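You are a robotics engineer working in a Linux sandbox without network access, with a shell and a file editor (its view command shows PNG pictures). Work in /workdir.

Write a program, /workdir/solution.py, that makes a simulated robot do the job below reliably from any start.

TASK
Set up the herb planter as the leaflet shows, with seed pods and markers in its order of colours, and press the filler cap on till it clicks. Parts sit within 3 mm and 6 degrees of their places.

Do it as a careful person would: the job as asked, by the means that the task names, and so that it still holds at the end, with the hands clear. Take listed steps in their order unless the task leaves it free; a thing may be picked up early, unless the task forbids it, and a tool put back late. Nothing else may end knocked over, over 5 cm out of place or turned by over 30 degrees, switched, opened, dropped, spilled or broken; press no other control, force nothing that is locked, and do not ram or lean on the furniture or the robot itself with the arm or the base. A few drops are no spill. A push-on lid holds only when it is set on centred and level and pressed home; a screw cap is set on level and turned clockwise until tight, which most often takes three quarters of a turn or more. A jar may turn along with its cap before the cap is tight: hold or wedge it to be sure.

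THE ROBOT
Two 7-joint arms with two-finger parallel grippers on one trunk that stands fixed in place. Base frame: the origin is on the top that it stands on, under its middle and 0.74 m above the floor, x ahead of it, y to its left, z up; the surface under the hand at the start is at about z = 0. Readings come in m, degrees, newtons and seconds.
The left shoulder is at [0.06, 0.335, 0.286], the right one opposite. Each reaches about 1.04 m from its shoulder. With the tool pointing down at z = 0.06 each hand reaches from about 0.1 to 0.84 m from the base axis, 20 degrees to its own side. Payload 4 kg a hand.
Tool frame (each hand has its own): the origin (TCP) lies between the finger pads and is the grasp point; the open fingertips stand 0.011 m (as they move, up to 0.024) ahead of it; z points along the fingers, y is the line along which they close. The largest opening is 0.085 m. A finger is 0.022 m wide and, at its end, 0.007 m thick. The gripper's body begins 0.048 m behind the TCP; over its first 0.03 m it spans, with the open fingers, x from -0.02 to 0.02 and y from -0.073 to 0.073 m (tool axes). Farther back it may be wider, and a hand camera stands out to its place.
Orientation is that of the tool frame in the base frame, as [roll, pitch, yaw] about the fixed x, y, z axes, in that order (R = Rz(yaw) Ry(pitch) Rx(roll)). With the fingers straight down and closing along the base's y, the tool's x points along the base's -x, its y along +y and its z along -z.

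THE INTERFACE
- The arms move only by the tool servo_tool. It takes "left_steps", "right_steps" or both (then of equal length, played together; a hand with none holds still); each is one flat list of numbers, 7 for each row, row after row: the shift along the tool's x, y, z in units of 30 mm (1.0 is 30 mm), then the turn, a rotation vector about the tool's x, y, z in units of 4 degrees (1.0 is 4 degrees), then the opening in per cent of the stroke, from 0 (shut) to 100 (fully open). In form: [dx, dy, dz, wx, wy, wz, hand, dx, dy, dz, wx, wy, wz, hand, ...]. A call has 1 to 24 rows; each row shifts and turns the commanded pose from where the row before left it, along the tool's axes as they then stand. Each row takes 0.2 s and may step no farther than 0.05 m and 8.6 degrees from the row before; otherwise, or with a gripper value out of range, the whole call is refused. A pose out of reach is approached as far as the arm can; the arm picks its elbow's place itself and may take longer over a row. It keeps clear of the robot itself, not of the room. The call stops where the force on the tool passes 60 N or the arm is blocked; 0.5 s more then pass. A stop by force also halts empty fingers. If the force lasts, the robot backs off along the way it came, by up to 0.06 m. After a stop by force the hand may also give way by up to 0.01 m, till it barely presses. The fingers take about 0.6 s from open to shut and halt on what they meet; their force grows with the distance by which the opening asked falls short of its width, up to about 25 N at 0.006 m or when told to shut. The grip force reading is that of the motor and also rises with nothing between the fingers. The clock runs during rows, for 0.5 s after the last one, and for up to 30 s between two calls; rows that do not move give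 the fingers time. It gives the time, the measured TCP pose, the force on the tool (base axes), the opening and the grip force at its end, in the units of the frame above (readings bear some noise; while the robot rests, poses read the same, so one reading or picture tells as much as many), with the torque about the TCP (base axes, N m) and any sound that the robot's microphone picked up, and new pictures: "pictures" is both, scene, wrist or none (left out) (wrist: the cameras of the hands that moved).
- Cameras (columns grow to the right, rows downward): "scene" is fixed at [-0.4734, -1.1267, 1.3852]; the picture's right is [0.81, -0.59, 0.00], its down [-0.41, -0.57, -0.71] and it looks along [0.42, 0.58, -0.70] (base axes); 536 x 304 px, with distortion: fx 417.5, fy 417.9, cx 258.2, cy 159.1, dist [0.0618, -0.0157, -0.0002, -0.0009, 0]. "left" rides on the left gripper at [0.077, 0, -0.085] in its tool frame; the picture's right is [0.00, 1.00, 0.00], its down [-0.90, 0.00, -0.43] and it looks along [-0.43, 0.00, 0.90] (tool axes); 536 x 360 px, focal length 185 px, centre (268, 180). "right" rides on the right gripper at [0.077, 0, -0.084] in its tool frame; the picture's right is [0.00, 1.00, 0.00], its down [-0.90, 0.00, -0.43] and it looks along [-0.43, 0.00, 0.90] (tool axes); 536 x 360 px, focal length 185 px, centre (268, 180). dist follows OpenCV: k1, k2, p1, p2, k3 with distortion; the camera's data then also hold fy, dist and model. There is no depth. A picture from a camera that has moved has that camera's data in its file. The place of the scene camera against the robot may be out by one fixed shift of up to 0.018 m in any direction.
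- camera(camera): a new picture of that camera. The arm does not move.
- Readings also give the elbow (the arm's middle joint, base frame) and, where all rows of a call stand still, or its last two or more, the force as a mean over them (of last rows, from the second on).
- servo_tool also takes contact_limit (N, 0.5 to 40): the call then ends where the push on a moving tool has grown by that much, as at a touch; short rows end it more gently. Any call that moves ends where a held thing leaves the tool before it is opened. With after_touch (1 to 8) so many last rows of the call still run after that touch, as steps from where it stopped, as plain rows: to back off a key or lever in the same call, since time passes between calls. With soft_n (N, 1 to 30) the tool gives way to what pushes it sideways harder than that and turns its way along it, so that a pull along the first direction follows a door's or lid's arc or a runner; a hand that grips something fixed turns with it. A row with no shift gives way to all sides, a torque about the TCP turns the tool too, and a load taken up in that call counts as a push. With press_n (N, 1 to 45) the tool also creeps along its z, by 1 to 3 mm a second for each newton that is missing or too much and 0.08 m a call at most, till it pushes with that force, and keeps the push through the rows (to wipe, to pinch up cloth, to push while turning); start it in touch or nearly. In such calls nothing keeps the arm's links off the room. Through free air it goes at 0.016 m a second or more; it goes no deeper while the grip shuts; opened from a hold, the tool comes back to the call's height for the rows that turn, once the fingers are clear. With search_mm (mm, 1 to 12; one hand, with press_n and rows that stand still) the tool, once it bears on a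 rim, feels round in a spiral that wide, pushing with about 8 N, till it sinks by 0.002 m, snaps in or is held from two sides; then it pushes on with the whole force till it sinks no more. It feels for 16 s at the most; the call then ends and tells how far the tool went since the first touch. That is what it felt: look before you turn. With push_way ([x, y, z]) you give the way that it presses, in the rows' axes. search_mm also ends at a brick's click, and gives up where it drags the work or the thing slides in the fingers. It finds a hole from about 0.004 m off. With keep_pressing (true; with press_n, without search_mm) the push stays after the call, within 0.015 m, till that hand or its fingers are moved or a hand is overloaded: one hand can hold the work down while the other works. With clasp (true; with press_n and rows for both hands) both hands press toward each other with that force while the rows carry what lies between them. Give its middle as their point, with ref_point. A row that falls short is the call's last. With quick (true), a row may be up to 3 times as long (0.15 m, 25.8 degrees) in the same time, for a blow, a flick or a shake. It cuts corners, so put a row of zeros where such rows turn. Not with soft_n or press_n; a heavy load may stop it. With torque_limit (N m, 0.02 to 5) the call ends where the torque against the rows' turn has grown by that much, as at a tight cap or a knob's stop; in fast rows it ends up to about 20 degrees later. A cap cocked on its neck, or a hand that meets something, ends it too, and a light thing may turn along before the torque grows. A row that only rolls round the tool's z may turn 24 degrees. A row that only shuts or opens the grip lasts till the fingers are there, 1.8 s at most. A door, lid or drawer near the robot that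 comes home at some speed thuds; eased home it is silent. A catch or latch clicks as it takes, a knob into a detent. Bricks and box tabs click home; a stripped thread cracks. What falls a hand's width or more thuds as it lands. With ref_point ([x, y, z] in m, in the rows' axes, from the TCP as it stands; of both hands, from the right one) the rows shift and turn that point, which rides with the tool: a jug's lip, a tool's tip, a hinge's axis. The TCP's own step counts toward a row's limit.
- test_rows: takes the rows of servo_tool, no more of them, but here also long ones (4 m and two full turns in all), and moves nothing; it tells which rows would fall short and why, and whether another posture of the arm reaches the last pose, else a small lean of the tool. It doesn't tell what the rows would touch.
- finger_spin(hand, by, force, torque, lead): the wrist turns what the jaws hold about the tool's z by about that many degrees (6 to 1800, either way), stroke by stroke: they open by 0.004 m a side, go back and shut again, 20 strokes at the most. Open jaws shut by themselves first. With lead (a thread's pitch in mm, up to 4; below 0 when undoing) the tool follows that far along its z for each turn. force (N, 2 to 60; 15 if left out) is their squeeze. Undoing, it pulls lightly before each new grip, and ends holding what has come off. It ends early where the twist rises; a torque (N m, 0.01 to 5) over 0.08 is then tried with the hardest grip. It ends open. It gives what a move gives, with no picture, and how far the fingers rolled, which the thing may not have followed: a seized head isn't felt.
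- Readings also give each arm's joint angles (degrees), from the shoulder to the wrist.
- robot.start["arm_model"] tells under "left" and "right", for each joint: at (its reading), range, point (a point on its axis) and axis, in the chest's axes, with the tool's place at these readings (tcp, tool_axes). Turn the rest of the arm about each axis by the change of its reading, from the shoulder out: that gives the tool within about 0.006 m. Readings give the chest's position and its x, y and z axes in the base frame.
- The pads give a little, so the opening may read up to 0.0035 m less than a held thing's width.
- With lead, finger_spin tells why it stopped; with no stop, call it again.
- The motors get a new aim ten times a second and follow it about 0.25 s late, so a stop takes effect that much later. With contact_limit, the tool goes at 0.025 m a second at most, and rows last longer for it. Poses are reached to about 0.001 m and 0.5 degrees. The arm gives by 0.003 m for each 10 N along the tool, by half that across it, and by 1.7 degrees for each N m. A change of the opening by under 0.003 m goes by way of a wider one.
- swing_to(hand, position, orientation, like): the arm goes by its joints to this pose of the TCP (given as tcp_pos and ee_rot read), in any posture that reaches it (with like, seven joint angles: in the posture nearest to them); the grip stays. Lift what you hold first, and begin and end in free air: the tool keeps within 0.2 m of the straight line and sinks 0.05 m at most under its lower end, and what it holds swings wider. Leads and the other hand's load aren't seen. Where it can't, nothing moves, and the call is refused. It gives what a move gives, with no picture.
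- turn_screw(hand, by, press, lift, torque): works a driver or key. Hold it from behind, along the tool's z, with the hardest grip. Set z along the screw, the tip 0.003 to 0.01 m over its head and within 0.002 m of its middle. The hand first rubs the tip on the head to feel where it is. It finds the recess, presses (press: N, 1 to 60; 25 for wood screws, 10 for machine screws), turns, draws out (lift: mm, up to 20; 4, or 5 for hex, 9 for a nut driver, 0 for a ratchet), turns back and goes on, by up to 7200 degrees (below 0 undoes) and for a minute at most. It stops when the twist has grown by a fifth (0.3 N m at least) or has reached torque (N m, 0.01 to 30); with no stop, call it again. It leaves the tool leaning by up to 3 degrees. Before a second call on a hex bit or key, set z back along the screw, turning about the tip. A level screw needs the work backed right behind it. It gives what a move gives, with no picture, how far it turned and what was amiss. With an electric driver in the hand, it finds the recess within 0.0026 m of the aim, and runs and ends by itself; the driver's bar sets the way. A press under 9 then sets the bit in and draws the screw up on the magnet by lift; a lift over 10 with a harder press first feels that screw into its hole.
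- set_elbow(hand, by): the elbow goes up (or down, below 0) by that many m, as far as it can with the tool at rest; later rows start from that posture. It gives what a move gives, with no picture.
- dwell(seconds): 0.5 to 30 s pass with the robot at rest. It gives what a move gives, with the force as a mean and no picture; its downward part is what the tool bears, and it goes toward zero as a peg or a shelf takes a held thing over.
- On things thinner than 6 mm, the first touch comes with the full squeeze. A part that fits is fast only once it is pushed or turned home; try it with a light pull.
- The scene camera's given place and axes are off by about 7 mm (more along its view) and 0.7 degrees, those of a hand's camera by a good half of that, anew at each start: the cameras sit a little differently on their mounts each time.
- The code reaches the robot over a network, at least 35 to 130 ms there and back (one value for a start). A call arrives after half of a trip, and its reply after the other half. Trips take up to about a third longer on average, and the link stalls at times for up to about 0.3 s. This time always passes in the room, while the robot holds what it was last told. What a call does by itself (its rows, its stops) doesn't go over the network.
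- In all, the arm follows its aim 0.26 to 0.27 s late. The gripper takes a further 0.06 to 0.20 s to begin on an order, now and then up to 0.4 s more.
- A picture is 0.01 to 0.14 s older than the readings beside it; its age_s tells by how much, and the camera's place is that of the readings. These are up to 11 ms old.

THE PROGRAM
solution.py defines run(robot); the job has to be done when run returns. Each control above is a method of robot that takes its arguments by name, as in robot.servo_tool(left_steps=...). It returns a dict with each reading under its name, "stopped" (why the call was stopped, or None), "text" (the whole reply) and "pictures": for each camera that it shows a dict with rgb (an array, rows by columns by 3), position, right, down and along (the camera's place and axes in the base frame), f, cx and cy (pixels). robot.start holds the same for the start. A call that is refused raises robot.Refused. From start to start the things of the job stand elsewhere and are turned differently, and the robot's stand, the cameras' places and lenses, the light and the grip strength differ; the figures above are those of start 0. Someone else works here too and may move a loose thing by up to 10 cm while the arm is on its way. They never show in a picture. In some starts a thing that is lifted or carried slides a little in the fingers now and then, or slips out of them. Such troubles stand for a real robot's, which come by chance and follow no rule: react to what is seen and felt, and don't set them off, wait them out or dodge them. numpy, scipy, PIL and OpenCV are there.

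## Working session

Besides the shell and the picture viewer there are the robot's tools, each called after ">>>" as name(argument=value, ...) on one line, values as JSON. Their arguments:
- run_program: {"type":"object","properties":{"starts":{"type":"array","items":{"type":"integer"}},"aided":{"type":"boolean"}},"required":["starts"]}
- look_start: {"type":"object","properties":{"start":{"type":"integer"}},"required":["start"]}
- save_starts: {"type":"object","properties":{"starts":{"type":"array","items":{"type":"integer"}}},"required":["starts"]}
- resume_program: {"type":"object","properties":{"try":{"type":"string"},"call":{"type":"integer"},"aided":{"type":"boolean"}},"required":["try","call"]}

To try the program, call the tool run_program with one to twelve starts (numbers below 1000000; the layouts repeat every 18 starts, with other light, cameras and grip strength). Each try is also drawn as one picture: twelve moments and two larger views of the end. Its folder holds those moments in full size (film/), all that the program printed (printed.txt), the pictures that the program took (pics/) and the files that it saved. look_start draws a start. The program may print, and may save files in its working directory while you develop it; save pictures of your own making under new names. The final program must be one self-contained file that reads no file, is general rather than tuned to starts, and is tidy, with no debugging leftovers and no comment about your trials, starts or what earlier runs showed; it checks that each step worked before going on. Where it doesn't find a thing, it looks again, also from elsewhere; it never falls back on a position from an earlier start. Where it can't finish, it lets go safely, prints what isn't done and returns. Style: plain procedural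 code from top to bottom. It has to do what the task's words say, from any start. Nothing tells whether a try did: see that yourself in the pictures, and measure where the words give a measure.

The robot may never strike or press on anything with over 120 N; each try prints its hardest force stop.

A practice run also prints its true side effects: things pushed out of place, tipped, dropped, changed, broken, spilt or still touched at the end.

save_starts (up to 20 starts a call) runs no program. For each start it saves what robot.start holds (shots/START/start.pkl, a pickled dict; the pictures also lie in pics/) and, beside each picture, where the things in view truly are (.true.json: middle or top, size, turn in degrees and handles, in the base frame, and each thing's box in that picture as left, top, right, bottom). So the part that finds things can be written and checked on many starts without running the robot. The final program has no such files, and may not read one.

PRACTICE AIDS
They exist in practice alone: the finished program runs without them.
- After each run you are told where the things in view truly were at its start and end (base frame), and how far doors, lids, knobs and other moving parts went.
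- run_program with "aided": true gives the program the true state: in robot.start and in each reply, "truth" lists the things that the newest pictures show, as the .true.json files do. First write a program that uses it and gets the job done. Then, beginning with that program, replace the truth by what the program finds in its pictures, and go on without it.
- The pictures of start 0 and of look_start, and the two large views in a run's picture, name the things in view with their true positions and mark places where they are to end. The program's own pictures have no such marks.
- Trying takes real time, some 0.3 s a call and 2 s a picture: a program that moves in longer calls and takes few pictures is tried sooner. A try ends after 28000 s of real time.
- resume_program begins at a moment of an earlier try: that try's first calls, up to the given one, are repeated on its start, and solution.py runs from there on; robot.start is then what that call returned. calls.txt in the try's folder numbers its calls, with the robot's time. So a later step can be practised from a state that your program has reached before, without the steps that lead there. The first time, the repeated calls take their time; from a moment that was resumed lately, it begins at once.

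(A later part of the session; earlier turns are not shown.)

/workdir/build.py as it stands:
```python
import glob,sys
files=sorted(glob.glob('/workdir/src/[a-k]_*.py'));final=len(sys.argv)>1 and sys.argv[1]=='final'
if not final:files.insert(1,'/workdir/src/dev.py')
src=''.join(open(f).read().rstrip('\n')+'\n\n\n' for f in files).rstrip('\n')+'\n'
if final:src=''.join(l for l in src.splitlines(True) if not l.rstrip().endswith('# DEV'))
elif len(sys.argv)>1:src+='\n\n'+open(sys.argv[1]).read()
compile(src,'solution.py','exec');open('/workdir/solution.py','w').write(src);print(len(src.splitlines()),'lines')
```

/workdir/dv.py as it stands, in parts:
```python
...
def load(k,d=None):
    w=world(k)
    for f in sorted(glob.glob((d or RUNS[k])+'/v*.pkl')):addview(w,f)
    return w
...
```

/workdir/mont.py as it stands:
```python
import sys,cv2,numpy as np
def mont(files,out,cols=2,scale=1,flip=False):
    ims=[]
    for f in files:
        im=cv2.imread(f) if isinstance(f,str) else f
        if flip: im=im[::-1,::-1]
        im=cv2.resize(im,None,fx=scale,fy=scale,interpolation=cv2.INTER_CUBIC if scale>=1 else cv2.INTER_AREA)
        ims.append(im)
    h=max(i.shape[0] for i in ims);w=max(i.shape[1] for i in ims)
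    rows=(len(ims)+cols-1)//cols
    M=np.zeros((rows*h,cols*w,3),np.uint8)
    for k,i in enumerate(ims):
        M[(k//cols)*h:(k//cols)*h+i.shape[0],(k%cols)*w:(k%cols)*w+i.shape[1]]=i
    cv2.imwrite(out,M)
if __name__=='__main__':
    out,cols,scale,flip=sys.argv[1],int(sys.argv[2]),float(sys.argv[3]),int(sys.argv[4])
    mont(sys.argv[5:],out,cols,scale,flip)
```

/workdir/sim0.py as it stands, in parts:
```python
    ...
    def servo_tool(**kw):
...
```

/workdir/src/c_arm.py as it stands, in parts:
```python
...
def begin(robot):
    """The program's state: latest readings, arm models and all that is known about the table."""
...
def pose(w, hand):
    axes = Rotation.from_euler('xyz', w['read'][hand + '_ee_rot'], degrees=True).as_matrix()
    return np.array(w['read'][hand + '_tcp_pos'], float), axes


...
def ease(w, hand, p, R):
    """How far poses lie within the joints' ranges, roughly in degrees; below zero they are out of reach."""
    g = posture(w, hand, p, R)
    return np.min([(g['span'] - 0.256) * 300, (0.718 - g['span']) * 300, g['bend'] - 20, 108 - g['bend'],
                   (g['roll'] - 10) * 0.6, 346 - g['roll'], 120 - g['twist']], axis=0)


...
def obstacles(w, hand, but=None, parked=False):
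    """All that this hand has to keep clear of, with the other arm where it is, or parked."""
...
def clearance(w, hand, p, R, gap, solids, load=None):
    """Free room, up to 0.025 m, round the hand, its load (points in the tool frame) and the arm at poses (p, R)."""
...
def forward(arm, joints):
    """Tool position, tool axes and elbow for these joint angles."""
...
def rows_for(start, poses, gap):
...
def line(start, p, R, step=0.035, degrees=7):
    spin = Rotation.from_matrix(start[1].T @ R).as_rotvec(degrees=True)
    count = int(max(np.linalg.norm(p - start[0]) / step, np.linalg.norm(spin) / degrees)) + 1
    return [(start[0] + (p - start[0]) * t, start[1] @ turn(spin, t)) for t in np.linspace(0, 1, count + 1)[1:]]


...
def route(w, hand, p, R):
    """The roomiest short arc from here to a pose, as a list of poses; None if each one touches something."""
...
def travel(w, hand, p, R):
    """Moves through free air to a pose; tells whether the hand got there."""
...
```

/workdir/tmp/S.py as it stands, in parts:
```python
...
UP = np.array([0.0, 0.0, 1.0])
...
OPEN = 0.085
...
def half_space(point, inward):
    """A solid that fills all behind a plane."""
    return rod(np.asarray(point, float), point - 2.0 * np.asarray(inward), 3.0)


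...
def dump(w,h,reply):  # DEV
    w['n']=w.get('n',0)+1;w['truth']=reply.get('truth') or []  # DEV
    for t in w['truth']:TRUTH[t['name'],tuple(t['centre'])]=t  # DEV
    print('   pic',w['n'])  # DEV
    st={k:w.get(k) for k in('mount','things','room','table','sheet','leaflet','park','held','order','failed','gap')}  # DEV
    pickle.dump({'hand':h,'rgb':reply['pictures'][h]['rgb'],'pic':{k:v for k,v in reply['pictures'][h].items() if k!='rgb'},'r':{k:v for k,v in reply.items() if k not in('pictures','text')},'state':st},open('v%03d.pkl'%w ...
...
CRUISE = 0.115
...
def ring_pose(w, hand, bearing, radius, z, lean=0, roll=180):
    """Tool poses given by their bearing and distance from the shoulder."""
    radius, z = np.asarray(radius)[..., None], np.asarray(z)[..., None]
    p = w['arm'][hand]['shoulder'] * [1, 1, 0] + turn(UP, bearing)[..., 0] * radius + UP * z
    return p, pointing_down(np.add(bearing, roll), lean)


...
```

```bash
cd /workdir && cat src/i_handling.py src/k_job.py; cat an.sh lg.sh dv.py
```

```text
# ---------------------------------------------------------------- handling

# Shifts in mm, along and across the pads, at which a part that bears on a rim is tried again.
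HOPS = sorted(itertools.product(np.arange(-3, 4) * 1.2, (-1.0, 0, 1.0)), key=lambda hop: np.hypot(hop[0], 2 * hop[1]))


def holding(w, hand):
    across = w['held'][hand]['across']
    return max(across - 0.005, 0.002) < width(w, hand) < across + 0.004


def rise(w, hand, slow=0.025):
    """Straight up to cruising height, gently for the first stretch; away from the other arm if that is in the way."""
    p, R = pose(w, hand)
    top = lifted(p, R, width(w, hand), load_points(w, hand), 0)
    if top[2] > p[2] + 0.001:
        clear = p + UP * min(slow, top[2] - p[2])
        if not follow(w, hand, line((p, R), clear, R, 0.007) + line((clear, R), top, R, 0.025)) and not w['read']['stopped']:
            go(w, hand, top + 0.03 * unit((p - w['arm'][other(hand)]['shoulder']) * [1, 1, 0]), R, step=0.01)


def let_go(w, hand):
    w['held'].pop(hand, None)
    grip(w, hand, min(width(w, hand) + 0.008, OPEN))
    rise(w, hand)


def open_wide(w, hand, p, R):
    """Has the fingers open out of the camera's way where a pose leaves room for that."""
    roomy = clearance(w, hand, p[None], R[None], OPEN, obstacles(w, hand))[0] > 0.006
    w['gap'][hand] = OPEN if roomy else w['gap'][hand]


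def hover(w, hand, p, R, load):
    """Travels to cruising height over a pose; tells whether the hand is there and can go down and up again."""
    top = lifted(p, R, w['gap'][hand], load)
    if not (park(w, other(hand)) and travel(w, hand, top, R)):
        return False
    return reachable(w, hand, [(p + (top - p) * t, R) for t in (0.75, 0.5, 0.25, 0, 0.25, 0.5, 0.75, 1)])


def pick(w, plan):
    """Picks a part up as planned, looking at it on the way down; tells whether it is in the hand."""
    hand, thing, gap = plan['hand'], plan['thing'], plan['gap']
    log('PICK', name(thing), hand, 'lean', plan['lean'], 'total %.1f' % plan['total'], thing['p'], 'tilt %.0f' % tilt(thing), 'goal', plan['goal'][0], 't', w['read']['t'])  # DEV
    p, R = tool_pose(thing['p'], thing['R'] @ plan['spin'], plan['hold'])
    load = points_in_hand(thing['kind'], plan['hold'])
    w['gap'][hand] = gap
    open_wide(w, hand, lifted(p, R, gap, load), R)
    if not hover(w, hand, p, R, load):
        log('NO HOVER')  # DEV
        w['failed'].append((hand, p, R))
        return False
    for near in (False, True):
        if near:
            w['gap'][hand] = gap
            go(w, hand, np.r_[p[:2], pose(w, hand)[0][2]], R)
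            go(w, hand, np.r_[p[:2], highest(thing) + 0.008 - (hand_points(gap)[0] @ R[2]).min()], R, step=0.015)
        doubtful = check_parts(w, look(w, hand), thing)
        audit(w, [thing])  # DEV
        if doubtful:
            w['failed'] += [(hand, p, R)] * any(each is thing for each in doubtful)
            rise(w, hand)
            look_again(w, doubtful)
            return False
        p, R = tool_pose(thing['p'], thing['R'] @ plan['spin'], plan['hold'])
    settle(w, hand, p, R, 0.0007)
    if go(w, hand, p, R, step=0.005, contact_limit=4):
        settle(w, hand, p, R, 0.0007, 3)
    if pose(w, hand)[0][2] < p[2] + 0.003:
        at, axes = pose(w, hand)
        hold = axes.T @ (thing['p'] - at) * [1, 0, 1], plan['hold'][1] @ plan['spin'].T
        thing.update(across=plan['across'], origin=(thing['p'], thing['R']), hold=hold, first_hold=hold)
        w['held'][hand] = thing
        grip(w, hand, 0)
        if holding(w, hand):
            rise(w, hand, SEATS[thing['kind']][3] / 1000 + 0.01)
            return True
        del w['held'][hand]
        grip(w, hand, gap)
    log('PICK FAILED')  # DEV
    w['failed'].append((hand, p, R))
    rise(w, hand)
    look_again(w, [thing])
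    return False


def measure_hold(w, hand, view):
    """Finds how the part sits between the pads, where it can slide and swivel."""
    thing, (p, R) = w['held'][hand], view['tool']

    def attempt(hold, x=0.0, z=0.0, swivel_by=0.0):
        swung = R @ turn([0, 1, 0], swivel_by)
        trial = dict(thing, p=p + R @ [x, 0, z] + swung @ hold[0], R=swung @ hold[1])
        fit(w, [trial], [view], (4, 3, 2, 1.5), give=(2, 0.2, 2, 0.3, 3, 0.3), but=[thing], axes=R)
        return trial
    best = max(attempt(thing['first_hold']), attempt(thing['hold']), key=lambda trial: trial['match'])
    first = best['match']  # DEV
    if best['match'] < 0.55:
        shifts = itertools.product((-0.005, 0, 0.005), (0, 0.005, 0.01), (-12, 0, 12))
        rival = max((attempt(thing['hold'], *shift) for shift in shifts), key=lambda trial: trial['match'])
        best = rival if rival['match'] > best['match'] + 0.2 else best
    thing.update(p=p + R @ thing['hold'][0], R=R @ thing['hold'][1])
    log('  hold', name(thing), 'match %.2f %d first %.2f' % (best['match'], best['seen'], first), 'shift', np.round(R.T @ (best['p'] - thing['p']) * 1000, 1), np.round(Rotation.from_matrix(R.T @ best['R'] @ thing['R'].T @ R).as_rotvec(degrees=True), 1))  # DEV
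    audit(w, [thing, best])  # DEV
    if best['match'] > 0.4:
        thing.update(p=best['p'], R=best['R'], hold=(R.T @ (best['p'] - p), R.T @ best['R']))


def lower(w, hand, p, R, short):
    """Goes down till the part bears, and hops about where that is on a rim; tells whether it came down to p."""
    across = unit(R[:, 1] * [1, 1, 0])
    for hop in HOPS[:3] if w['held'][hand]['kind'] in ('cup', 'pod') else HOPS:
        aim = p + np.array([np.cross(across, UP), across]).T @ hop / 1000
        settle(w, hand, aim, R)
        go(w, hand, aim - UP * 0.008, R, step=0.003, contact_limit=4)
        at = pose(w, hand)[0]
        log('  lower', np.round(hop, 1), np.round((at - p) * 1000, 1))  # DEV
        if not holding(w, hand) or at[2] < p[2] + short:
            return holding(w, hand)
        go(w, hand, at + UP * 0.003, R)
    return False


def put(w, hand, p, R, depth):
    """Brings the held part over the pose (p, R) and lowers it there, `depth` deep into its seat."""
    thing = w['held'][hand]
    for _ in range(3):
        score, axes = best_setting(w, hand, thing, thing['hold'], thing['across'], p, R)
        log('PUT', name(thing), 'score %.1f' % score, p)  # DEV
        if score == -np.inf or not holding(w, hand):
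            return False
        at, to = tool_pose(p, axes, thing['hold'])
        if hover(w, hand, at, to, load_points(w, hand)) and holding(w, hand):
            measure_hold(w, hand, look(w, hand))
            at, to = tool_pose(p, axes, thing['hold'])
            if rate(w, hand, at[None], to[None], [thing['across']] * 2, obstacles(w, hand), None)[0] == -np.inf:
                continue
            go(w, hand, np.r_[at[:2], pose(w, hand)[0][2]], to, step=0.012)
            go(w, hand, at + UP * (depth + 0.004), to, step=0.012)
            if holding(w, hand) and lower(w, hand, at, to, max(0.0035, depth / 4)):
                thing.update(p=p, R=axes, since=w['read']['t'])
                return True
            rise(w, hand)
        w['failed'].append((hand, at, to))
    return False


def set_aside(w, hand):
    """Puts the held part down where it came from or at a free place, and lets go of it."""
    thing = w['held'][hand]
    stops = stopovers(w, thing, False) + stopovers(w, thing, True)
    for p, R in [thing['origin']] + [(stop['p'], stop['R']) for stop in stops]:
        if not holding(w, hand) or put(w, hand, p, R, 0.045):
            break
    else:
        p, R = pose(w, hand)
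        for place, _ in free_places(w, thing):
            if travel(w, hand, np.r_[place[:2], p[2]], R):
                break
        go(w, hand, pose(w, hand)[0] * [1, 1, 0], step=0.005, contact_limit=3)
    let_go(w, hand)


def press(w, hand, forces):
    """Presses straight down, harder each time, till a click is heard."""
    for force in forces:
        if 'snap' not in w['heard']:
            rest(w, hand, 6, press_n=force, push_way=(-pose(w, hand)[1][2]).tolist())


def press_with_fingertips(w, hand, cap):
    grip(w, hand, 0)
    R = pose(w, hand)[1]
    tip = [0.011 * np.clip(-R[2, 0] / 0.05, -1, 1), 0, fingertip(0)]
    p = to_world(cap, UP * corners('cap')[:, 2].max()) - R @ tip
    go(w, hand, np.r_[p[:2], pose(w, hand)[0][2]], R)
    go(w, hand, p + UP * 0.008, R, step=0.012)
    settle(w, hand, p, R)
    go(w, hand, p - UP * 0.003, R, step=0.003, contact_limit=3)
    press(w, hand, (16, 24, 34))
    rise(w, hand)
# ---------------------------------------------------------------- the job

def sits(w, thing, views):
    """A part fitted to the views, if they show it in its seat."""
    found = refit(w, thing, views, (3, 3, 2, 2, 2, 3))
    if found and np.linalg.norm(middle(found) - middle(thing)) < 0.003 and tilt(found) < (1.2 if thing['kind'] == 'deck' else 5):
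        return found
    return None


def follow_deck(w):
    """Fits the deck, which has some play in the tank, to the latest views of it."""
    deck = known(w, 'deck')
    views = [view for view in w['views'] if view['time'] >= deck['since'] and
             np.linalg.norm(camera(w, view)[0] - deck['p']) < 0.3][-5:]
    before = deck['p']  # DEV
    fit(w, [deck], views, (2, 1.5), give=(1, 1, 0.3, 0.01, 0.01, 0.5))
    level(deck, deck['p'][2])
    log('  deck', np.round((deck['p'] - before) * 1000, 1), np.round((deck['p'] - known(w, 'tank')['p']) * 1000, 1), '%.2f' % deck['match'])  # DEV


def confirm(w, hand, thing, column_x):
    """Looks whether a part that has been let go sits in its seat; if not, finds out where it is."""
    thing['seat'] = column_x
    open_wide(w, hand, *pose(w, hand))
    grip(w, hand, w['gap'][hand])
    views = [look(w, hand)]
    if thing['kind'] == 'deck' or not sits(w, thing, views):
        views = survey(w, points_on(thing), 3, views, most=3)
    audit(w, [thing])  # DEV
    if sits(w, thing, views):
        follow_deck(w)
        return True
    log('NOT SEATED', name(thing))  # DEV
    del thing['seat']
    look_again(w, [thing])
    return False


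def carry_out(w, plan):
    """Takes one part to its seat or to a stopover."""
    hand, thing, (column_x, p, R) = plan['hand'], plan['thing'], plan['goal']
    if not pick(w, plan):
        return
    w['heard'], thing['moves'] = '', thing.get('moves', 0) + 1
    if not put(w, hand, p, R, 0.045 if column_x is None else SEATS[thing['kind']][3] / 1000):
        log('PUT FAILED', holding(w, hand))  # DEV
        if holding(w, hand):
            set_aside(w, hand)
            look_again(w, [thing])
        else:
            let_go(w, hand)
            forget(w, thing)
            search(w, pose(w, hand)[0])
    elif thing['kind'] == 'cap' and column_x is not None:
        press(w, hand, (14, 17, 20))
        let_go(w, hand)
        if 'snap' not in w['heard']:
            press_with_fingertips(w, hand, thing)
        w['clicked'] = confirm(w, hand, thing, column_x) and 'snap' in w['heard']
    else:
        let_go(w, hand)
        if column_x is not None:
            confirm(w, hand, thing, column_x)


def do_step(w, kind):
    """Installs all parts of one kind; tells whether they are all in place."""
    for _ in range(3 * STEPS[kind] + 7):
        loose = [thing for thing in w['things'] if thing['kind'] == kind and 'seat' not in thing]
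        if len(seated(w, kind)) == STEPS[kind]:
            break
        plan = plan_step(w, loose)
        if plan:
            carry_out(w, plan)
        elif loose:
            log('NO PLAN', kind)  # DEV
            look_again(w, loose)
        else:
            search(w)
    return len(seated(w, kind)) == STEPS[kind]


def set_up(w):
    if not first_look(w):
        print('The planter, its leaflet or the walls round them were not found.')
        return
    w['order'] = colour_order(w)
    if not w['order']:
        print('The order of colours could not be read from the leaflet.')
        return
    take_stock(w)
    for kind in STEPS:
        if not do_step(w, kind):
            log('STEP FAILED', kind)  # DEV
            if kind != 'deck': continue  # DEV
            return


def run(robot):
    w = begin(robot)
    try:
        set_up(w)
    except robot.Refused as refusal:
        print('A move was refused:', refusal)
    for hand in HANDS:
        if hand in w['held']:
            set_aside(w, hand)
        park(w, hand)
    undone = [f'{count - len(seated(w, kind))} x {kind}' for kind, count in STEPS.items() if len(seated(w, kind)) < count]
    undone += ['click of the cap'] * (not w.get('clicked'))
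    print('Not done: ' + ', '.join(undone) if undone else 'The planter is set up.')
    finish(w)  # DEV
#!/bin/bash
# anomalies of a run, each with the PICK line before it
python3 - "$1" "${2:-170}" <<'P'
import sys,re
last='';W=int(sys.argv[2]);pic=0;out=[]
for l in open(f'/workdir/runs/{sys.argv[1]}/printed.txt'):
    l=re.sub(r'np\.float\d\d|array','',l.rstrip());l=re.sub(r' +',' ',l).replace('[ ','[')
    if l.startswith(' pic '):pic=int(l.split()[1]);continue
    if l.startswith('PICK') and 'FAILED' not in l:
        last=l;hops=0
        if 'goal None' in l:out.append(last);last=''
        continue
    bad=bool(re.search(r'FAILED|GONE|DOUBT|NO PLAN|NO HOVER|NOT SEATED|no route|Not done|set up|refused|Traceback|Error|^END|not found|fall short',l))
    if l.startswith(' . ') and re.search(r'left the|blocked|heard|force on|slip',l) and "'snap'" not in l and 'changed by as' not in l:bad=True;l=re.sub(r' err .* F ',' F ',l)
    if l.startswith(' lower'):
        hops+=1;bad=hops in(4,21)
    m=re.match(r' hold .*match (\S+) (\d+).*shift \[(.*?)\] \[(.*?)\]',l)
    if m:bad=max(map(lambda x:abs(float(x)),m[3].split()))>3 or max(map(lambda x:abs(float(x)),m[4].split()))>3 or float(m[1])<0.4
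    if bad:
        if last:out.append(last);last=''
        out.append(f'  [{pic}]'+l)
import itertools
print('\n'.join(o[:W] for o,_ in itertools.groupby(out)))
P
#!/bin/bash
# compact log of a run
grep -v '^   pic\|spot\|^ 0\.\|^elbow' runs/$1/printed.txt | awk '!/^   \./ || /stopped|heard|left the|blocked/' | grep -v 'changed by as much' | sed 's/np.float64//g; s/array//g; s/  */ /g; s/\[ /[/g' | cut -c1-${2:-200}
# offline helpers: build the module from src and load recorded views
import glob,pickle,sys,types,importlib,numpy as np,cv2,time
from mont import mont
np.set_printoptions(precision=4,suppress=True,linewidth=200)
def build():
    files=sorted(glob.glob('/workdir/src/[a-k]_*.py'));files.insert(1,'/workdir/src/dev.py')
    src=''.join(open(f).read()+'\n' for f in files);open('/workdir/tmp/S.py','w').write(src);sys.path.insert(0,'/workdir/tmp')
    import S;return S
S=build()
RUNS={int(d.split('start')[1]):d for d in sorted(glob.glob('/workdir/runs/01[01]_start*'))}
def world(k):
    return S.begin(types.SimpleNamespace(start=pickle.load(open(f'/workdir/shots/{k%18}/start.pkl','rb'))))
def addview(w,f):
    d=pickle.load(open(f,'rb'))
    if 'hand' in d: h=d['hand'];pic=dict(d['pic'],rgb=d['rgb']);tr=d['r'].get('truth')
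    else: h='left' if '/L_' in f else 'right';pic=d['pic'];tr=d.get('truth')
    w['read']=d['r'];v=S.make_view(w,h,dict(d['r'],pictures={h:pic}));v['raw']=pic['rgb'];v['truth']=tr;v['file']=f;w['views'].append(v);return v
def load(k,d=None):
    w=world(k)
    for f in sorted(glob.glob((d or RUNS[k])+'/v*.pkl')):addview(w,f)
    return w
KIND={'planter deck':'deck','pod cup':'cup','sprouting dome':'dome','filler cap':'cap','float gauge':'gauge'}
COL=dict(basil='green',chive='purple',dill='yellow',thyme='red')
def truth(views):
    T={}
    for v in views:
        for t in v['truth'] or []:T[t['name'],tuple(t['centre'])]=t
    out=[]
    for (n,c),t in T.items():
        kind=KIND.get(n) or ('pod' if 'seed' in n else 'marker' if 'marker' in n else None)
        if kind is None:continue
        th=S.new_thing(kind,np.array(c)-[0,0,t['size'][2]/2],S.turn(S.UP,t['yaw']),COL.get(n.split()[0]));th['c']=np.array(c);th['tilt']=t['tilt'];out.append(th)
    return out
def draw(w,v,things,scale=2,crop=None,edges=True):
    cam=S.camera(w,v);im=cv2.resize(v['raw'][...,::-1],None,fx=scale,fy=scale,interpolation=cv2.INTER_CUBIC)
    cs,_=cv2.findContours(np.uint8(v['free']),cv2.RETR_LIST,cv2.CHAIN_APPROX_NONE);cv2.polylines(im,[np.int32(c*scale+scale//2) for c in cs],True,(0,255,255),1)
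    for t in things:
        if ((S.middle(t)-cam[0])@cam[1])[2]<0.03:continue
        P,N,C=S.outline(t,v,cam);P=S.to_world(t,P);uv=S.project(v,cam,P);ok=S.in_sight(w,v,P,[t])
        if not ok.any():continue
        off,st=S.find_edges(v,uv,N,C,1.5);hit=np.minimum(st/0.5,1)*np.exp(-0.5*(off/0.8)**2)
        for q,o,hh in zip(uv,ok,hit):
            if o:cv2.circle(im,tuple(np.int32(((q+0.5)*scale-0.5)*16)),8*max(1,scale//3),(255,255,0) if hh>0.5 else (255,0,255),-1,cv2.LINE_AA,4)
    if crop is not None:
        c=np.int32((S.project(v,cam,crop[0])+0.5)*scale);r=crop[1];im=cv2.copyMakeBorder(im,r,r,r,r,0);c=np.clip(c,0,[536*scale-1,360*scale-1]);im=im[c[1]:c[1]+2*r,c[0]:c[0]+2*r]
    return im[::-1,::-1].copy()
def loadcal(k):
    w=world(k);w['mount'],w['things']=pickle.load(open(f'/workdir/tmp/cal{k}.pkl','rb'))
    for f in sorted(glob.glob(RUNS[k]+'/v*.pkl')):addview(w,f)
    return w
def loadworld(k):
    w=world(k);w.update(pickle.load(open(f'/workdir/tmp/world{k}.pkl','rb')))
    for f in sorted(glob.glob(RUNS[k]+'/v*.pkl')):addview(w,f)
    return w
def strip(w,t,V,n=5,scale=6,r=130):
    vs=S.views_of(w,V,S.middle(t),n,[t]);return [draw(w,v,[t],scale,(S.middle(t),r)) for v in vs]+[np.zeros((2*r,2*r,3),np.uint8)]*(n-len(vs))
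def rundir(d,upto=999,start=None):
    import re
    k=int(re.search(r'start(\d+)',d).group(1));w=world(k);fs=sorted(glob.glob(f'/workdir/runs/{d}/v*.pkl'))[:upto]
    st=pickle.load(open(fs[-1],'rb'))['state'];w['mount']=st['mount']
    for f in fs:
        v=addview(w,f);v['held']=bool(pickle.load(open(f,'rb'))['state']['held'])
    w['all']=list(w['views']);w['views']=[v for v in w['views'] if not v['held']];w.update({a:b for a,b in st.items() if b is not None});return w
```

```bash
cd /workdir && grep -h '^elbow' runs/014_start*/printed.txt | awk '{print $2,$3,$4}' | sort | uniq -c | sort -k2,2 -k3,3n | awk '{printf "%s:%s>%s(%s) ", $2,$3,$4,$1}'; echo; grep -c swing runs/014_start*/calls.txt; grep -B1 -A1 swing runs/014_start15/calls.txt | cut -c1-250 | head -30; python - <<'E'
import pickle
s=pickle.load(open('/workdir/shots/0/start.pkl','rb'))
print(s['arm_model'])
E
```

```text
left:-93>-24(1) left:-88>-25(1) left:-88>-27(1) left:-86>-24(1) left:-86>-27(1) left:-85>-23(1) left:-82>-23(2) left:-81>-25(1) left:-81>-33(1) left:-77>-25(1) left:-76>-24(1) left:-75>-23(1) left:-69>-24(1) left:-69>-25(1) left:-68>-22(1) left:-67>-25(1) left:-67>-22(2) left:-67>-24(2) left:-66>-23(1) left:-66>-25(2) left:-65>-26(1) left:-65>-27(1) left:-65>-33(1) left:-65>-23(2) left:-65>-25(2) left:-64>-22(1) left:-64>-24(1) left:-63>-24(1) left:-62>-24(1) left:-62>-26(1) left:-62>-23(3) left:-61>-24(1) left:-61>-26(1) left:-61>-28(1) left:-60>-24(1) left:-60>-26(1) left:-59>-23(1) left:-59>-24(1) left:-59>-26(1) left:-59>-27(2) left:-59>-25(3) left:-58>-23(1) left:-58>-26(1) left:-58>-24(2) left:-57>-22(1) left:-57>-24(2) left:-57>-23(3) left:-56>-21(1) left:-56>-24(1) left:-56>-26(1) left:-56>-27(1) left:-56>-25(2) left:-56>-23(3) left:-55>-21(1) left:-55>-22(1) left:-55>-23(1) left:-55>-54(1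) left:-55>-25(2) left:-55>-55(2) left:-55>-24(3) left:-55>-26(3) left:-54>-22(1) left:-54>-23(1) left:-54>-25(1) left:-54>-54(1) left:-54>-26(3) left:-54>-24(5) left:-53>-21(1) left:-53>-27(1) left:-53>-23(2) left:-53>-26(2) left:-53>-25(3) left:-53>-24(6) left:-52>-27(2) left:-52>-23(3) left:-52>-26(3) left:-52>-24(4) left:-52>-25(4) left:-51>-27(1) left:-51>-47(1) left:-51>-22(2) left:-51>-26(4) left:-51>-23(6) left:-51>-24(6) left:-51>-25(7) left:-50>-21(1) left:-50>-23(1) left:-50>-27(1) left:-50>-26(2) left:-50>-24(6) left:-50>-25(6) left:-49>-25(1) left:-49>-28(1) left:-49>-26(2) left:-49>-21(3) left:-49>-23(4) left:-49>-24(6) left:-48>-24(1) left:-48>-25(1) left:-48>-26(1) left:-48>-22(2) left:-10>-22(1) left:-10>-18(2) left:-10>-17(3) left:-10>-21(3) left:-10>-20(7) left:-10>-19(9) left:-9>-14(1) left:-9>-23(1) left:-9>22(1) left:-9>-17(3) left:-9>-16(4) left:-9>-18(4) left:-9>-22(4) left:-9>-21(9) left:-9>-20(13) left:-9>-19(15) left:-8>-10(1) left:-8>-14(1) left:-8>-16(1) left:-8>-23(1) left:-8>-22(2) left:-8>-17(3) left:-8>-20(8) left:-8>-18(9) left:-8>-21(9) left:-8>-19(12) left:-7>-16(1) left:-7>-22(1) left:-7>-23(1) left:-7>-19(2) left:-7>-17(3) left:-7>-20(6) left:-7>-21(6) left:-7>-18(7) left:-6>-14(1) left:-6>-15(1) left:-6>-21(1) left:-6>-23(1) left:-6>-17(2) left:-6>-20(4) left:-6>-19(5) left:-6>-18(6) left:-5>-23(1) left:-5>-18(5) left:-5>-19(6) left:-5>-21(6) left:-5>-22(6) left:-5>-20(8) left:-4>-24(1) left:-4>-17(2) left:-4>-18(2) left:-4>-21(6) left:-4>-19(7) left:-4>-20(7) left:-3>-21(1) left:-3>-23(1) left:-3>-24(1) left:-3>-3(1) left:-3>18(1) left:-3>-20(3) left:-3>-18(4) left:-3>-19(7) left:-2>-20(1) left:-2>-21(1) left:-2>-23(1) left:-2>-3(1) left:-2>-18(2) left:-2>-2(2) left:-2>-19(4) left:-1>-19(1) left:-1>-2(1) left:-1>-3(1) left:-1>-20(2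) left:-1>-23(2) left:0>-24(1) left:0>-35(1) left:0>2(1) left:1>-2(1) left:1>-20(1) left:1>-23(1) left:1>-39(1) left:1>2(1) left:2>-20(1) left:2>-3(1) left:2>3(1) left:2>4(1) left:3>-2(1) left:3>2(1) left:3>-19(2) left:3>3(2) left:4>-20(1) left:4>-22(1) left:4>3(1) left:4>7(1) left:4>-23(2) left:5>-18(1) left:5>2(1) left:5>6(1) left:6>-18(1) left:6>-19(1) left:6>-2(1) left:6>-21(1) left:6>1(1) left:6>6(1) left:7>-21(1) left:7>5(1) left:7>9(1) left:7>1(2) left:8>-20(1) left:8>-21(1) left:8>8(2) left:9>-20(1) left:9>1(1) left:10>-18(1) left:10>-21(1) left:10>3(1) left:11>-21(1) left:11>7(1) left:13>10(1) left:13>5(1) left:13>-19(2) left:13>-22(2) left:14>-20(1) left:14>4(1) left:14>5(1) left:15>18(1) left:16>-19(2) left:17>-1(1) left:17>-19(1) left:17>0(1) left:18>13(1) left:18>18(1) left:18>4(1) left:19>-21(1) left:19>7(1) left:20>-23(1) left:21>21(1) left:22>-16(1) left:22>22(1) left:25>25(1) left:25>28(1) left:26>18(1) left:26>25(1) left:27>-17(1) left:27>2(1) left:27>27(1) left:29>24(1) left:32>32(1) left:34>36(1) left:37>22(1) left:42>25(1) left:44>-30(1) left:44>44(1) left:46>8(1) left:54>30(1) left:54>54(1) left:55>55(2) left:56>56(1) left:61>61(2) left:62>62(1) left:63>65(1) left:63>61(2) left:63>63(2) left:64>63(1) left:64>64(7) left:65>-34(1) left:65>60(1) left:65>63(1) left:65>64(1) left:65>66(1) left:65>65(3) left:66>58(1) left:66>64(1) left:66>66(1) left:67>67(1) left:68>66(1) left:69>64(1) left:71>71(1) right:-101>-9(1) right:-77>-11(1) right:-75>-65(1) right:-74>-16(1) right:-73>-13(1) right:-73>-16(1) right:-73>-71(1) right:-73>-73(1) right:-72>-67(1) right:-72>-72(1) right:-71>-69(1) right:-70>-70(2) right:-69>-68(1) right:-63>-56(1) right:-62>-49(2) right:-60>-54(1) right:-60>-58(1) right:-58>-14(1) right:-58>-58(2) right:-57>-55(1) right:-56>-52(1) right:-54>-55(1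) right:-47>-12(1) right:-46>-10(1) right:-46>-13(1) right:-45>-10(1) right:-45>-36(1) right:-44>-14(2) right:-43>-42(1) right:-43>-9(1) right:-42>-37(1) right:-42>-8(1) right:-41>-10(1) right:-41>-13(1) right:-41>-42(1) right:-41>-41(3) right:-40>-10(1) right:-40>-40(1) right:-39>-11(1) right:-39>-35(1) right:-38>-11(1) right:-38>-13(1) right:-37>-12(1) right:-37>-37(1) right:-36>-11(1) right:-36>-36(1) right:-36>-9(1) right:-35>-11(1) right:-35>-33(1) right:-35>-34(1) right:-35>-35(5) right:-34>-13(1) right:-34>-18(1) right:-34>-8(1) right:-34>-9(1) right:-34>-34(2) right:-33>-11(1) right:-33>-12(1) right:-33>-14(1) right:-33>-15(1) right:-33>-27(1) right:-33>-32(1) right:-33>-6(1) right:-33>-33(4) right:-32>-11(1) right:-32>-12(1) right:-32>-13(1) right:-32>-5(1) right:-31>-11(1) right:-31>-12(1) right:-31>-13(2) right:-30>-15(1) right:-30>-18(1) right:-30>-8(1) right:29>10(1) right:29>11(1) right:29>29(1) right:30>16(1) right:30>29(1) right:30>9(1) right:31>10(1) right:31>12(1) right:31>9(1) right:32>13(1) right:33>3(1) right:35>10(2) right:36>10(1) right:36>12(1) right:37>13(1) right:37>3(1) right:38>10(1) right:39>16(1) right:40>12(1) right:42>15(1) right:44>11(1) right:44>40(1) right:46>13(1) right:47>44(1) right:49>11(1) right:49>13(1) right:50>10(1) right:50>11(1) right:66>9(1) right:76>76(10) right:79>76(1) right:81>47(1) right:89>78(1) right:91>91(4) right:104>104(95) right:105>105(3) 
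runs/014_start0/calls.txt:5
runs/014_start1/calls.txt:21
runs/014_start10/calls.txt:29
runs/014_start12/calls.txt:4
runs/014_start13/calls.txt:29
runs/014_start14/calls.txt:2
runs/014_start15/calls.txt:17
runs/014_start16/calls.txt:7
runs/014_start17/calls.txt:4
runs/014_start3/calls.txt:3
runs/014_start8/calls.txt:3
runs/014_start9/calls.txt:10
19 27.0 s servo_tool
20 38.3 s swing_to
21 40.5 s servo_tool
--
65 123.9 s servo_tool
66 131.6 s swing_to
67 132.4 s servo_tool
--
263 435.2 s servo_tool
264 438.5 s swing_to
265 441.1 s servo_tool
--
488 771.5 s servo_tool
489 775.0 s swing_to
490 779.7 s servo_tool
--
525 822.6 s servo_tool
526 823.9 s swing_to
527 826.6 s servo_tool
528 827.8 s swing_to
529 829.2 s servo_tool
530 830.3 s swing_to
531 830.3 s test_rows
--
546 846.4 s servo_tool
547 848.3 s swing_to
548 850.5 s servo_tool
--
557 860.4 s servo_tool
558 863.7 s swing_to
{'left': {'at': [-5.06, 9.94, 28.32, 94.91, -4.84, 76.37, -145.85], 'range': [[-175.0, 175.0], [-126.0, 126.0], [-175.0, 175.0], [2.0, 145.0], [-175.0, 175.0], [-117.0, 117.0], [-175.0, 175.0]], 'point': [[0.06, 0.33, -0.1283], [0.0595, 0.3354, 0.0], [0.0951, 0.3449, 0.2073], [0.1348, 0.3428, 0.414], [0.3058, 0.4512, 0.3643], [0.3911, 0.5088, 0.3393], [0.3912, 0.5086, 0.1719]], 'axis': [[0.0, 0.0, -1.0], [-0.0881, 0.9961, 0.0], [0.1719, 0.0152, 0.985], [-0.543, 0.8358, 0.0819], [0.8042, 0.5456, -0.2357], [-0.5614, 0.8275, -0.0001], [0.0001, -0.0001, -1.0]], 'slides': [False, False, False, False, False, False, False], 'tcp': [0.3912, 0.5086, 0.0298], 'tool_axes': [[-1.0, -0.0001, -0.0001], [-0.0001, 1.0, -0.0001], [0.0001, -0.0001, -1.0]]}, 'right': {'at': [49.68, 22.17, 3.03, 75.69, -1.15, 82.16, 133.29], 'range': [[-175.0, 175.0], [-126.0, 126.0], [-175.0, 175.0], [2.0, 145.0], [-175.0, 175.0], [-117.0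, 117.0], [-175.0, 175.0]], 'point': [[0.06, -0.33, -0.1283], [0.0641, -0.3335, 0.0], [0.1203, -0.2771, 0.1949], [0.1671, -0.2122, 0.3896], [0.304, -0.0575, 0.361], [0.3758, 0.019, 0.3466], [0.3757, 0.0191, 0.1791]], 'axis': [[0.0, 0.0, 1.0], [-0.7624, 0.6471, 0.0], [-0.2442, -0.2877, -0.9261], [-0.7296, 0.6835, -0.02], [-0.6793, -0.7211, 0.1363], [-0.7279, 0.6857, 0.0], [-0.0002, -0.0001, 1.0]], 'slides': [False, False, False, False, False, False, False], 'tcp': [0.3758, 0.0191, 0.0371], 'tool_axes': [[-1.0, 0.0, -0.0002], [0.0, 1.0, 0.0001], [0.0002, 0.0001, -1.0]]}}
```

```bash
cd /workdir; ls runs/014_start15 | grep -v '^v[0-9]'; head -c 1500 runs/014_start15/calls.txt
```

```text
calls.txt
film
film.png
pics
printed.txt
solution.py
1 1.9 s servo_tool
2 2.6 s servo_tool
3 4.3 s servo_tool
4 5.0 s servo_tool
5 8.9 s servo_tool
6 9.6 s servo_tool
7 10.4 s servo_tool
8 12.4 s servo_tool
9 13.2 s servo_tool
10 15.4 s servo_tool
11 16.1 s servo_tool
12 18.0 s servo_tool
13 18.8 s servo_tool
14 20.6 s servo_tool
15 21.4 s servo_tool
16 23.5 s servo_tool
17 24.3 s servo_tool
18 26.2 s servo_tool
19 27.0 s servo_tool
20 38.3 s swing_to
21 40.5 s servo_tool
22 42.5 s servo_tool
23 44.4 s servo_tool
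24 46.3 s set_elbow
25 47.8 s servo_tool
26 49.5 s servo_tool
27 50.3 s servo_tool
28 52.2 s servo_tool
29 53.0 s servo_tool
30 57.4 s servo_tool
31 58.8 s servo_tool
32 59.5 s servo_tool
33 62.1 s servo_tool
34 62.9 s servo_tool
35 67.2 s servo_tool
36 67.9 s servo_tool
37 68.7 s servo_tool
38 72.6 s servo_tool
39 74.2 s servo_tool
40 77.6 s servo_tool
41 78.3 s servo_tool
42 82.6 s servo_tool
43 83.4 s servo_tool
44 86.1 s servo_tool
45 86.9 s servo_tool
46 89.0 s servo_tool
47 89.8 s servo_tool
48 95.0 s servo_tool
49 96.3 s servo_tool
50 97.7 s servo_tool
51 99.4 s servo_tool
52 100.2 s servo_tool
53 102.5 s servo_tool
54 103.5 s servo_tool
55 104.3 s servo_tool
56 106.8 s servo_tool
57 109.1 s servo_tool
58 111.1 s servo_tool
59 113.2 s servo_tool
60 115.5 s set_elbow
61 117.4 s servo_tool
62 118.8 s set_elbow
63 120.2 s servo_tool
64 121.0 s servo_tool
65 123.9 s servo_tool
66 131.6 s swing_to
67 132.4 s servo_tool
68 133.2 s servo_tool
69 134.0 s servo_tool
70 135.1 s servo_tool
71 135.9 s servo_tool
72 136.7 s 
```

```bash
cd /workdir
cat > x2.py <<'E'
def solve(arm,p,R,q,q3):
    def miss(x):
        j=np.r_[x[:2],q3,x[2:]];p1,R1,_=forward(arm,j);return np.r_[p1-p,0.2*Rotation.from_matrix(R.T@R1).as_rotvec()]
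    r=least_squares(miss,np.delete(q,2));return np.r_[r.x[:2],q3,r.x[2:]],r.cost
def run(robot):
    w=begin(robot);rng=np.random.default_rng(int(abs(robot.start['right_tcp_pos'][0])*1e4));data=[]
    w['room']=[half_space(UP*CRUISE,UP),half_space([0.62,0,0],[-1,0,0]),half_space([0,0.75,0],[0,-1,0]),(np.array([0.6,0.2,0.1]),np.eye(3),np.array([0.15,0.4,0.18]),0.0)]
    J=lambda h:np.array(w['read'][h+'_joint angles'])
    def swing(h,p,R,like):
        t=w['read']['t'];q0=J(h)
        try:
            w['read']=robot.swing_to(hand=h,position=p.tolist(),orientation=Rotation.from_matrix(R).as_euler('xyz',degrees=True).tolist(),like=like.tolist())
            print('swing',h,'dt %.1f'%(w['read']['t']-t),'from',q0,'like',np.round(like),'miss',np.round(J(h)-like,1),'perr',np.round((pose(w,h)[0]-p)*1000,1),w['read']['stopped'],'|',w['read']['text'][:100].replace('\n',' '))
        except robot.Refused as e:print('swing',h,'from',q0,'like',np.round(like),'REFUSED',str(e)[:300])
    for h in('right','left'):
        arm=w['arm'][h]
        for k in range(22):
            b=rng.uniform(-70,10) if h=='right' else rng.uniform(-30,30)
            p,R=ring_pose(w,h,b,rng.uniform(0.2,0.5),rng.uniform(0.17,0.35),rng.choice([0,0,25,-25]),rng.uniform(50,310))
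            if ease(w,h,p,R)<5 or clearance(w,h,p[None],R[None],OPEN,obstacles(w,h))[0]<0.02:continue
            poses=route(w,h,p,R)
            if poses is None:continue
            if k%2:
                q=J(h);c=0 if h=='right' else 25
                for pp,RR in poses:q,cost=solve(arm,pp,RR,q,c)
                if cost<1e-8 and (abs(q)<[175,126,175,145,175,117,175]).all():swing(h,p,R,q)
                else:print('no ik',np.round(q),cost)
                continue
            n=[2,5,24][k//2%3]
            for i in range(0,len(poses),n):
                q0,s0,t=J(h),pose(w,h),w['read']['t'];part=poses[i:i+n];part=line(s0,*part[0],0.049,8.4)+part[1:]
                w['read']=robot.servo_tool(**{h+'_steps':rows_for(s0,part[:24],OPEN)});data.append(dict(h=h,q0=q0,s0=s0,poses=part[:24],q1=J(h),s1=pose(w,h),dt=w['read']['t']-t,elbow=w['read'][h+'_elbow']))
            q,cost=solve(arm,*pose(w,h),J(h),0 if h=='right' else 25)
            if k%4==0 and cost<1e-8:swing(h,*pose(w,h),q)
        if h=='right':
            p,R=ring_pose(w,h,-50,0.4,0.3);travel(w,h,p,R)
    pickle.dump((w['arm'],data),open('data.pkl','wb'));print(' '*2500)
E
python build.py x2.py
```

```text
1785 lines
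```

>>> run_program(starts=[10,9], aided=true)

```text
start 10: the program ran to its end; ended at 200 s after 90 calls; force stops 0; side effects: none; picture: runs/015_start10/film.png
truly, at the start (base frame, m): planter deck middle [0.33, 0.451, 0.025], turned -177.0 degrees; pod cup middle [0.171, 0.035, 0.02], turned 129.0 degrees; basil seed pod middle [0.183, 0.197, 0.034], turned 159.0 degrees; sprouting dome middle [0.236, -0.215, 0.025], turned 73.0 degrees; basil marker middle [0.332, 0.571, 0.03], turned -90.0 degrees; pod cup middle [0.624, -0.038, 0.03], turned 103.0 degrees; chive seed pod middle [0.221, -0.049, 0.042], turned -81.0 degrees; sprouting dome middle [0.476, -0.182, 0.028], turned -106.0 degrees; chive marker middle [0.472, 0.571, 0.03], turned -90.0 degrees; pod cup middle [0.332, 0.041, 0.038], turned -13.0 degrees; dill seed pod middle [0.353, -0.074, 0.042], turned -112.0 degrees; sprouting dome middle [0.486, 0.092, 0.02], turned 167.0 degrees; dill marker middle [0.262, 0.571, 0.03], turned -90.0 degrees; pod cup middle [0.107, -0.008, 0.03], turned 36.0 degrees; thyme seed pod middle [0.215, 0.127, 0.034], turned 28.0 degrees; sprouting dome middle [0.439, -0.285, 0.02], turned 67.0 degrees
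truly, at the end (base frame, m): planter deck middle [0.33, 0.451, 0.025], turned -177.0 degrees; pod cup middle [0.171, 0.035, 0.02], turned 129.0 degrees; basil seed pod middle [0.183, 0.197, 0.034], turned 159.0 degrees; sprouting dome middle [0.236, -0.215, 0.025], turned 73.0 degrees; basil marker middle [0.332, 0.571, 0.03], turned -90.0 degrees; pod cup middle [0.624, -0.038, 0.03], turned 103.0 degrees; chive seed pod middle [0.221, -0.049, 0.042], turned -81.0 degrees; sprouting dome middle [0.476, -0.182, 0.028], turned -106.0 degrees; chive marker middle [0.472, 0.571, 0.03], turned -90.0 degrees; pod cup middle [0.332, 0.041, 0.038], turned -13.0 degrees; dill seed pod middle [0.353, -0.074, 0.042], turned -112.0 degrees; sprouting dome middle [0.486, 0.092, 0.02], turned 167.0 degrees; dill marker middle [0.262, 0.571, 0.03], turned -90.0 degrees; pod cup middle [0.107, -0.008, 0.03], turned 36.0 degrees; thyme seed pod middle [0.215, 0.127, 0.034], turned 28.0 degrees; sprouting dome middle [0.439, -0.285, 0.02], turned 67.0 degrees

start 9: the program ran to its end; ended at 203 s after 114 calls; force stops 0; side effects: none; picture: runs/015_start9/film.png
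truly, at the start (base frame, m): planter deck middle [0.367, 0.125, 0.025], turned 0.0 degrees; pod cup middle [0.311, -0.309, 0.038], turned -99.0 degrees; basil seed pod middle [0.68, -0.468, 0.034], turned -174.0 degrees; sprouting dome middle [0.224, -0.223, 0.02], turned -143.0 degrees; basil marker middle [0.332, 0.221, 0.03], turned -90.0 degrees; pod cup middle [0.501, -0.587, 0.02], turned -175.0 degrees; chive seed pod middle [0.475, -0.169, 0.034], turned 21.0 degrees; sprouting dome middle [0.662, -0.384, 0.02], turned 20.0 degrees; chive marker middle [0.472, 0.221, 0.03], turned -90.0 degrees; pod cup middle [0.187, -0.085, 0.03], turned 111.0 degrees; dill seed pod middle [0.42, -0.601, 0.034], turned -5.0 degrees; sprouting dome middle [0.267, -0.612, 0.02], turned 23.0 degrees; dill marker middle [0.262, 0.221, 0.03], turned -90.0 degrees; pod cup middle [0.404, -0.476, 0.038], turned -160.0 degrees; thyme seed pod middle [0.166, -0.34, 0.034], turned -47.0 degrees; sprouting dome middle [0.167, -0.612, 0.02], turned 86.0 degrees
truly, at the end (base frame, m): planter deck middle [0.367, 0.125, 0.025], turned 0.0 degrees; pod cup middle [0.311, -0.309, 0.038], turned -99.0 degrees; basil seed pod middle [0.68, -0.468, 0.034], turned -174.0 degrees; sprouting dome middle [0.224, -0.223, 0.02], turned -143.0 degrees; basil marker middle [0.332, 0.221, 0.03], turned -90.0 degrees; pod cup middle [0.501, -0.587, 0.02], turned -175.0 degrees; chive seed pod middle [0.475, -0.169, 0.034], turned 21.0 degrees; sprouting dome middle [0.662, -0.384, 0.02], turned 20.0 degrees; chive marker middle [0.472, 0.221, 0.03], turned -90.0 degrees; pod cup middle [0.187, -0.085, 0.03], turned 111.0 degrees; dill seed pod middle [0.42, -0.601, 0.034], turned -5.0 degrees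; sprouting dome middle [0.267, -0.612, 0.02], turned 23.0 degrees; dill marker middle [0.262, 0.221, 0.03], turned -90.0 degrees; pod cup middle [0.404, -0.476, 0.038], turned -160.0 degrees; thyme seed pod middle [0.166, -0.34, 0.034], turned -47.0 degrees; sprouting dome middle [0.167, -0.612, 0.02], turned 86.0 degrees
```

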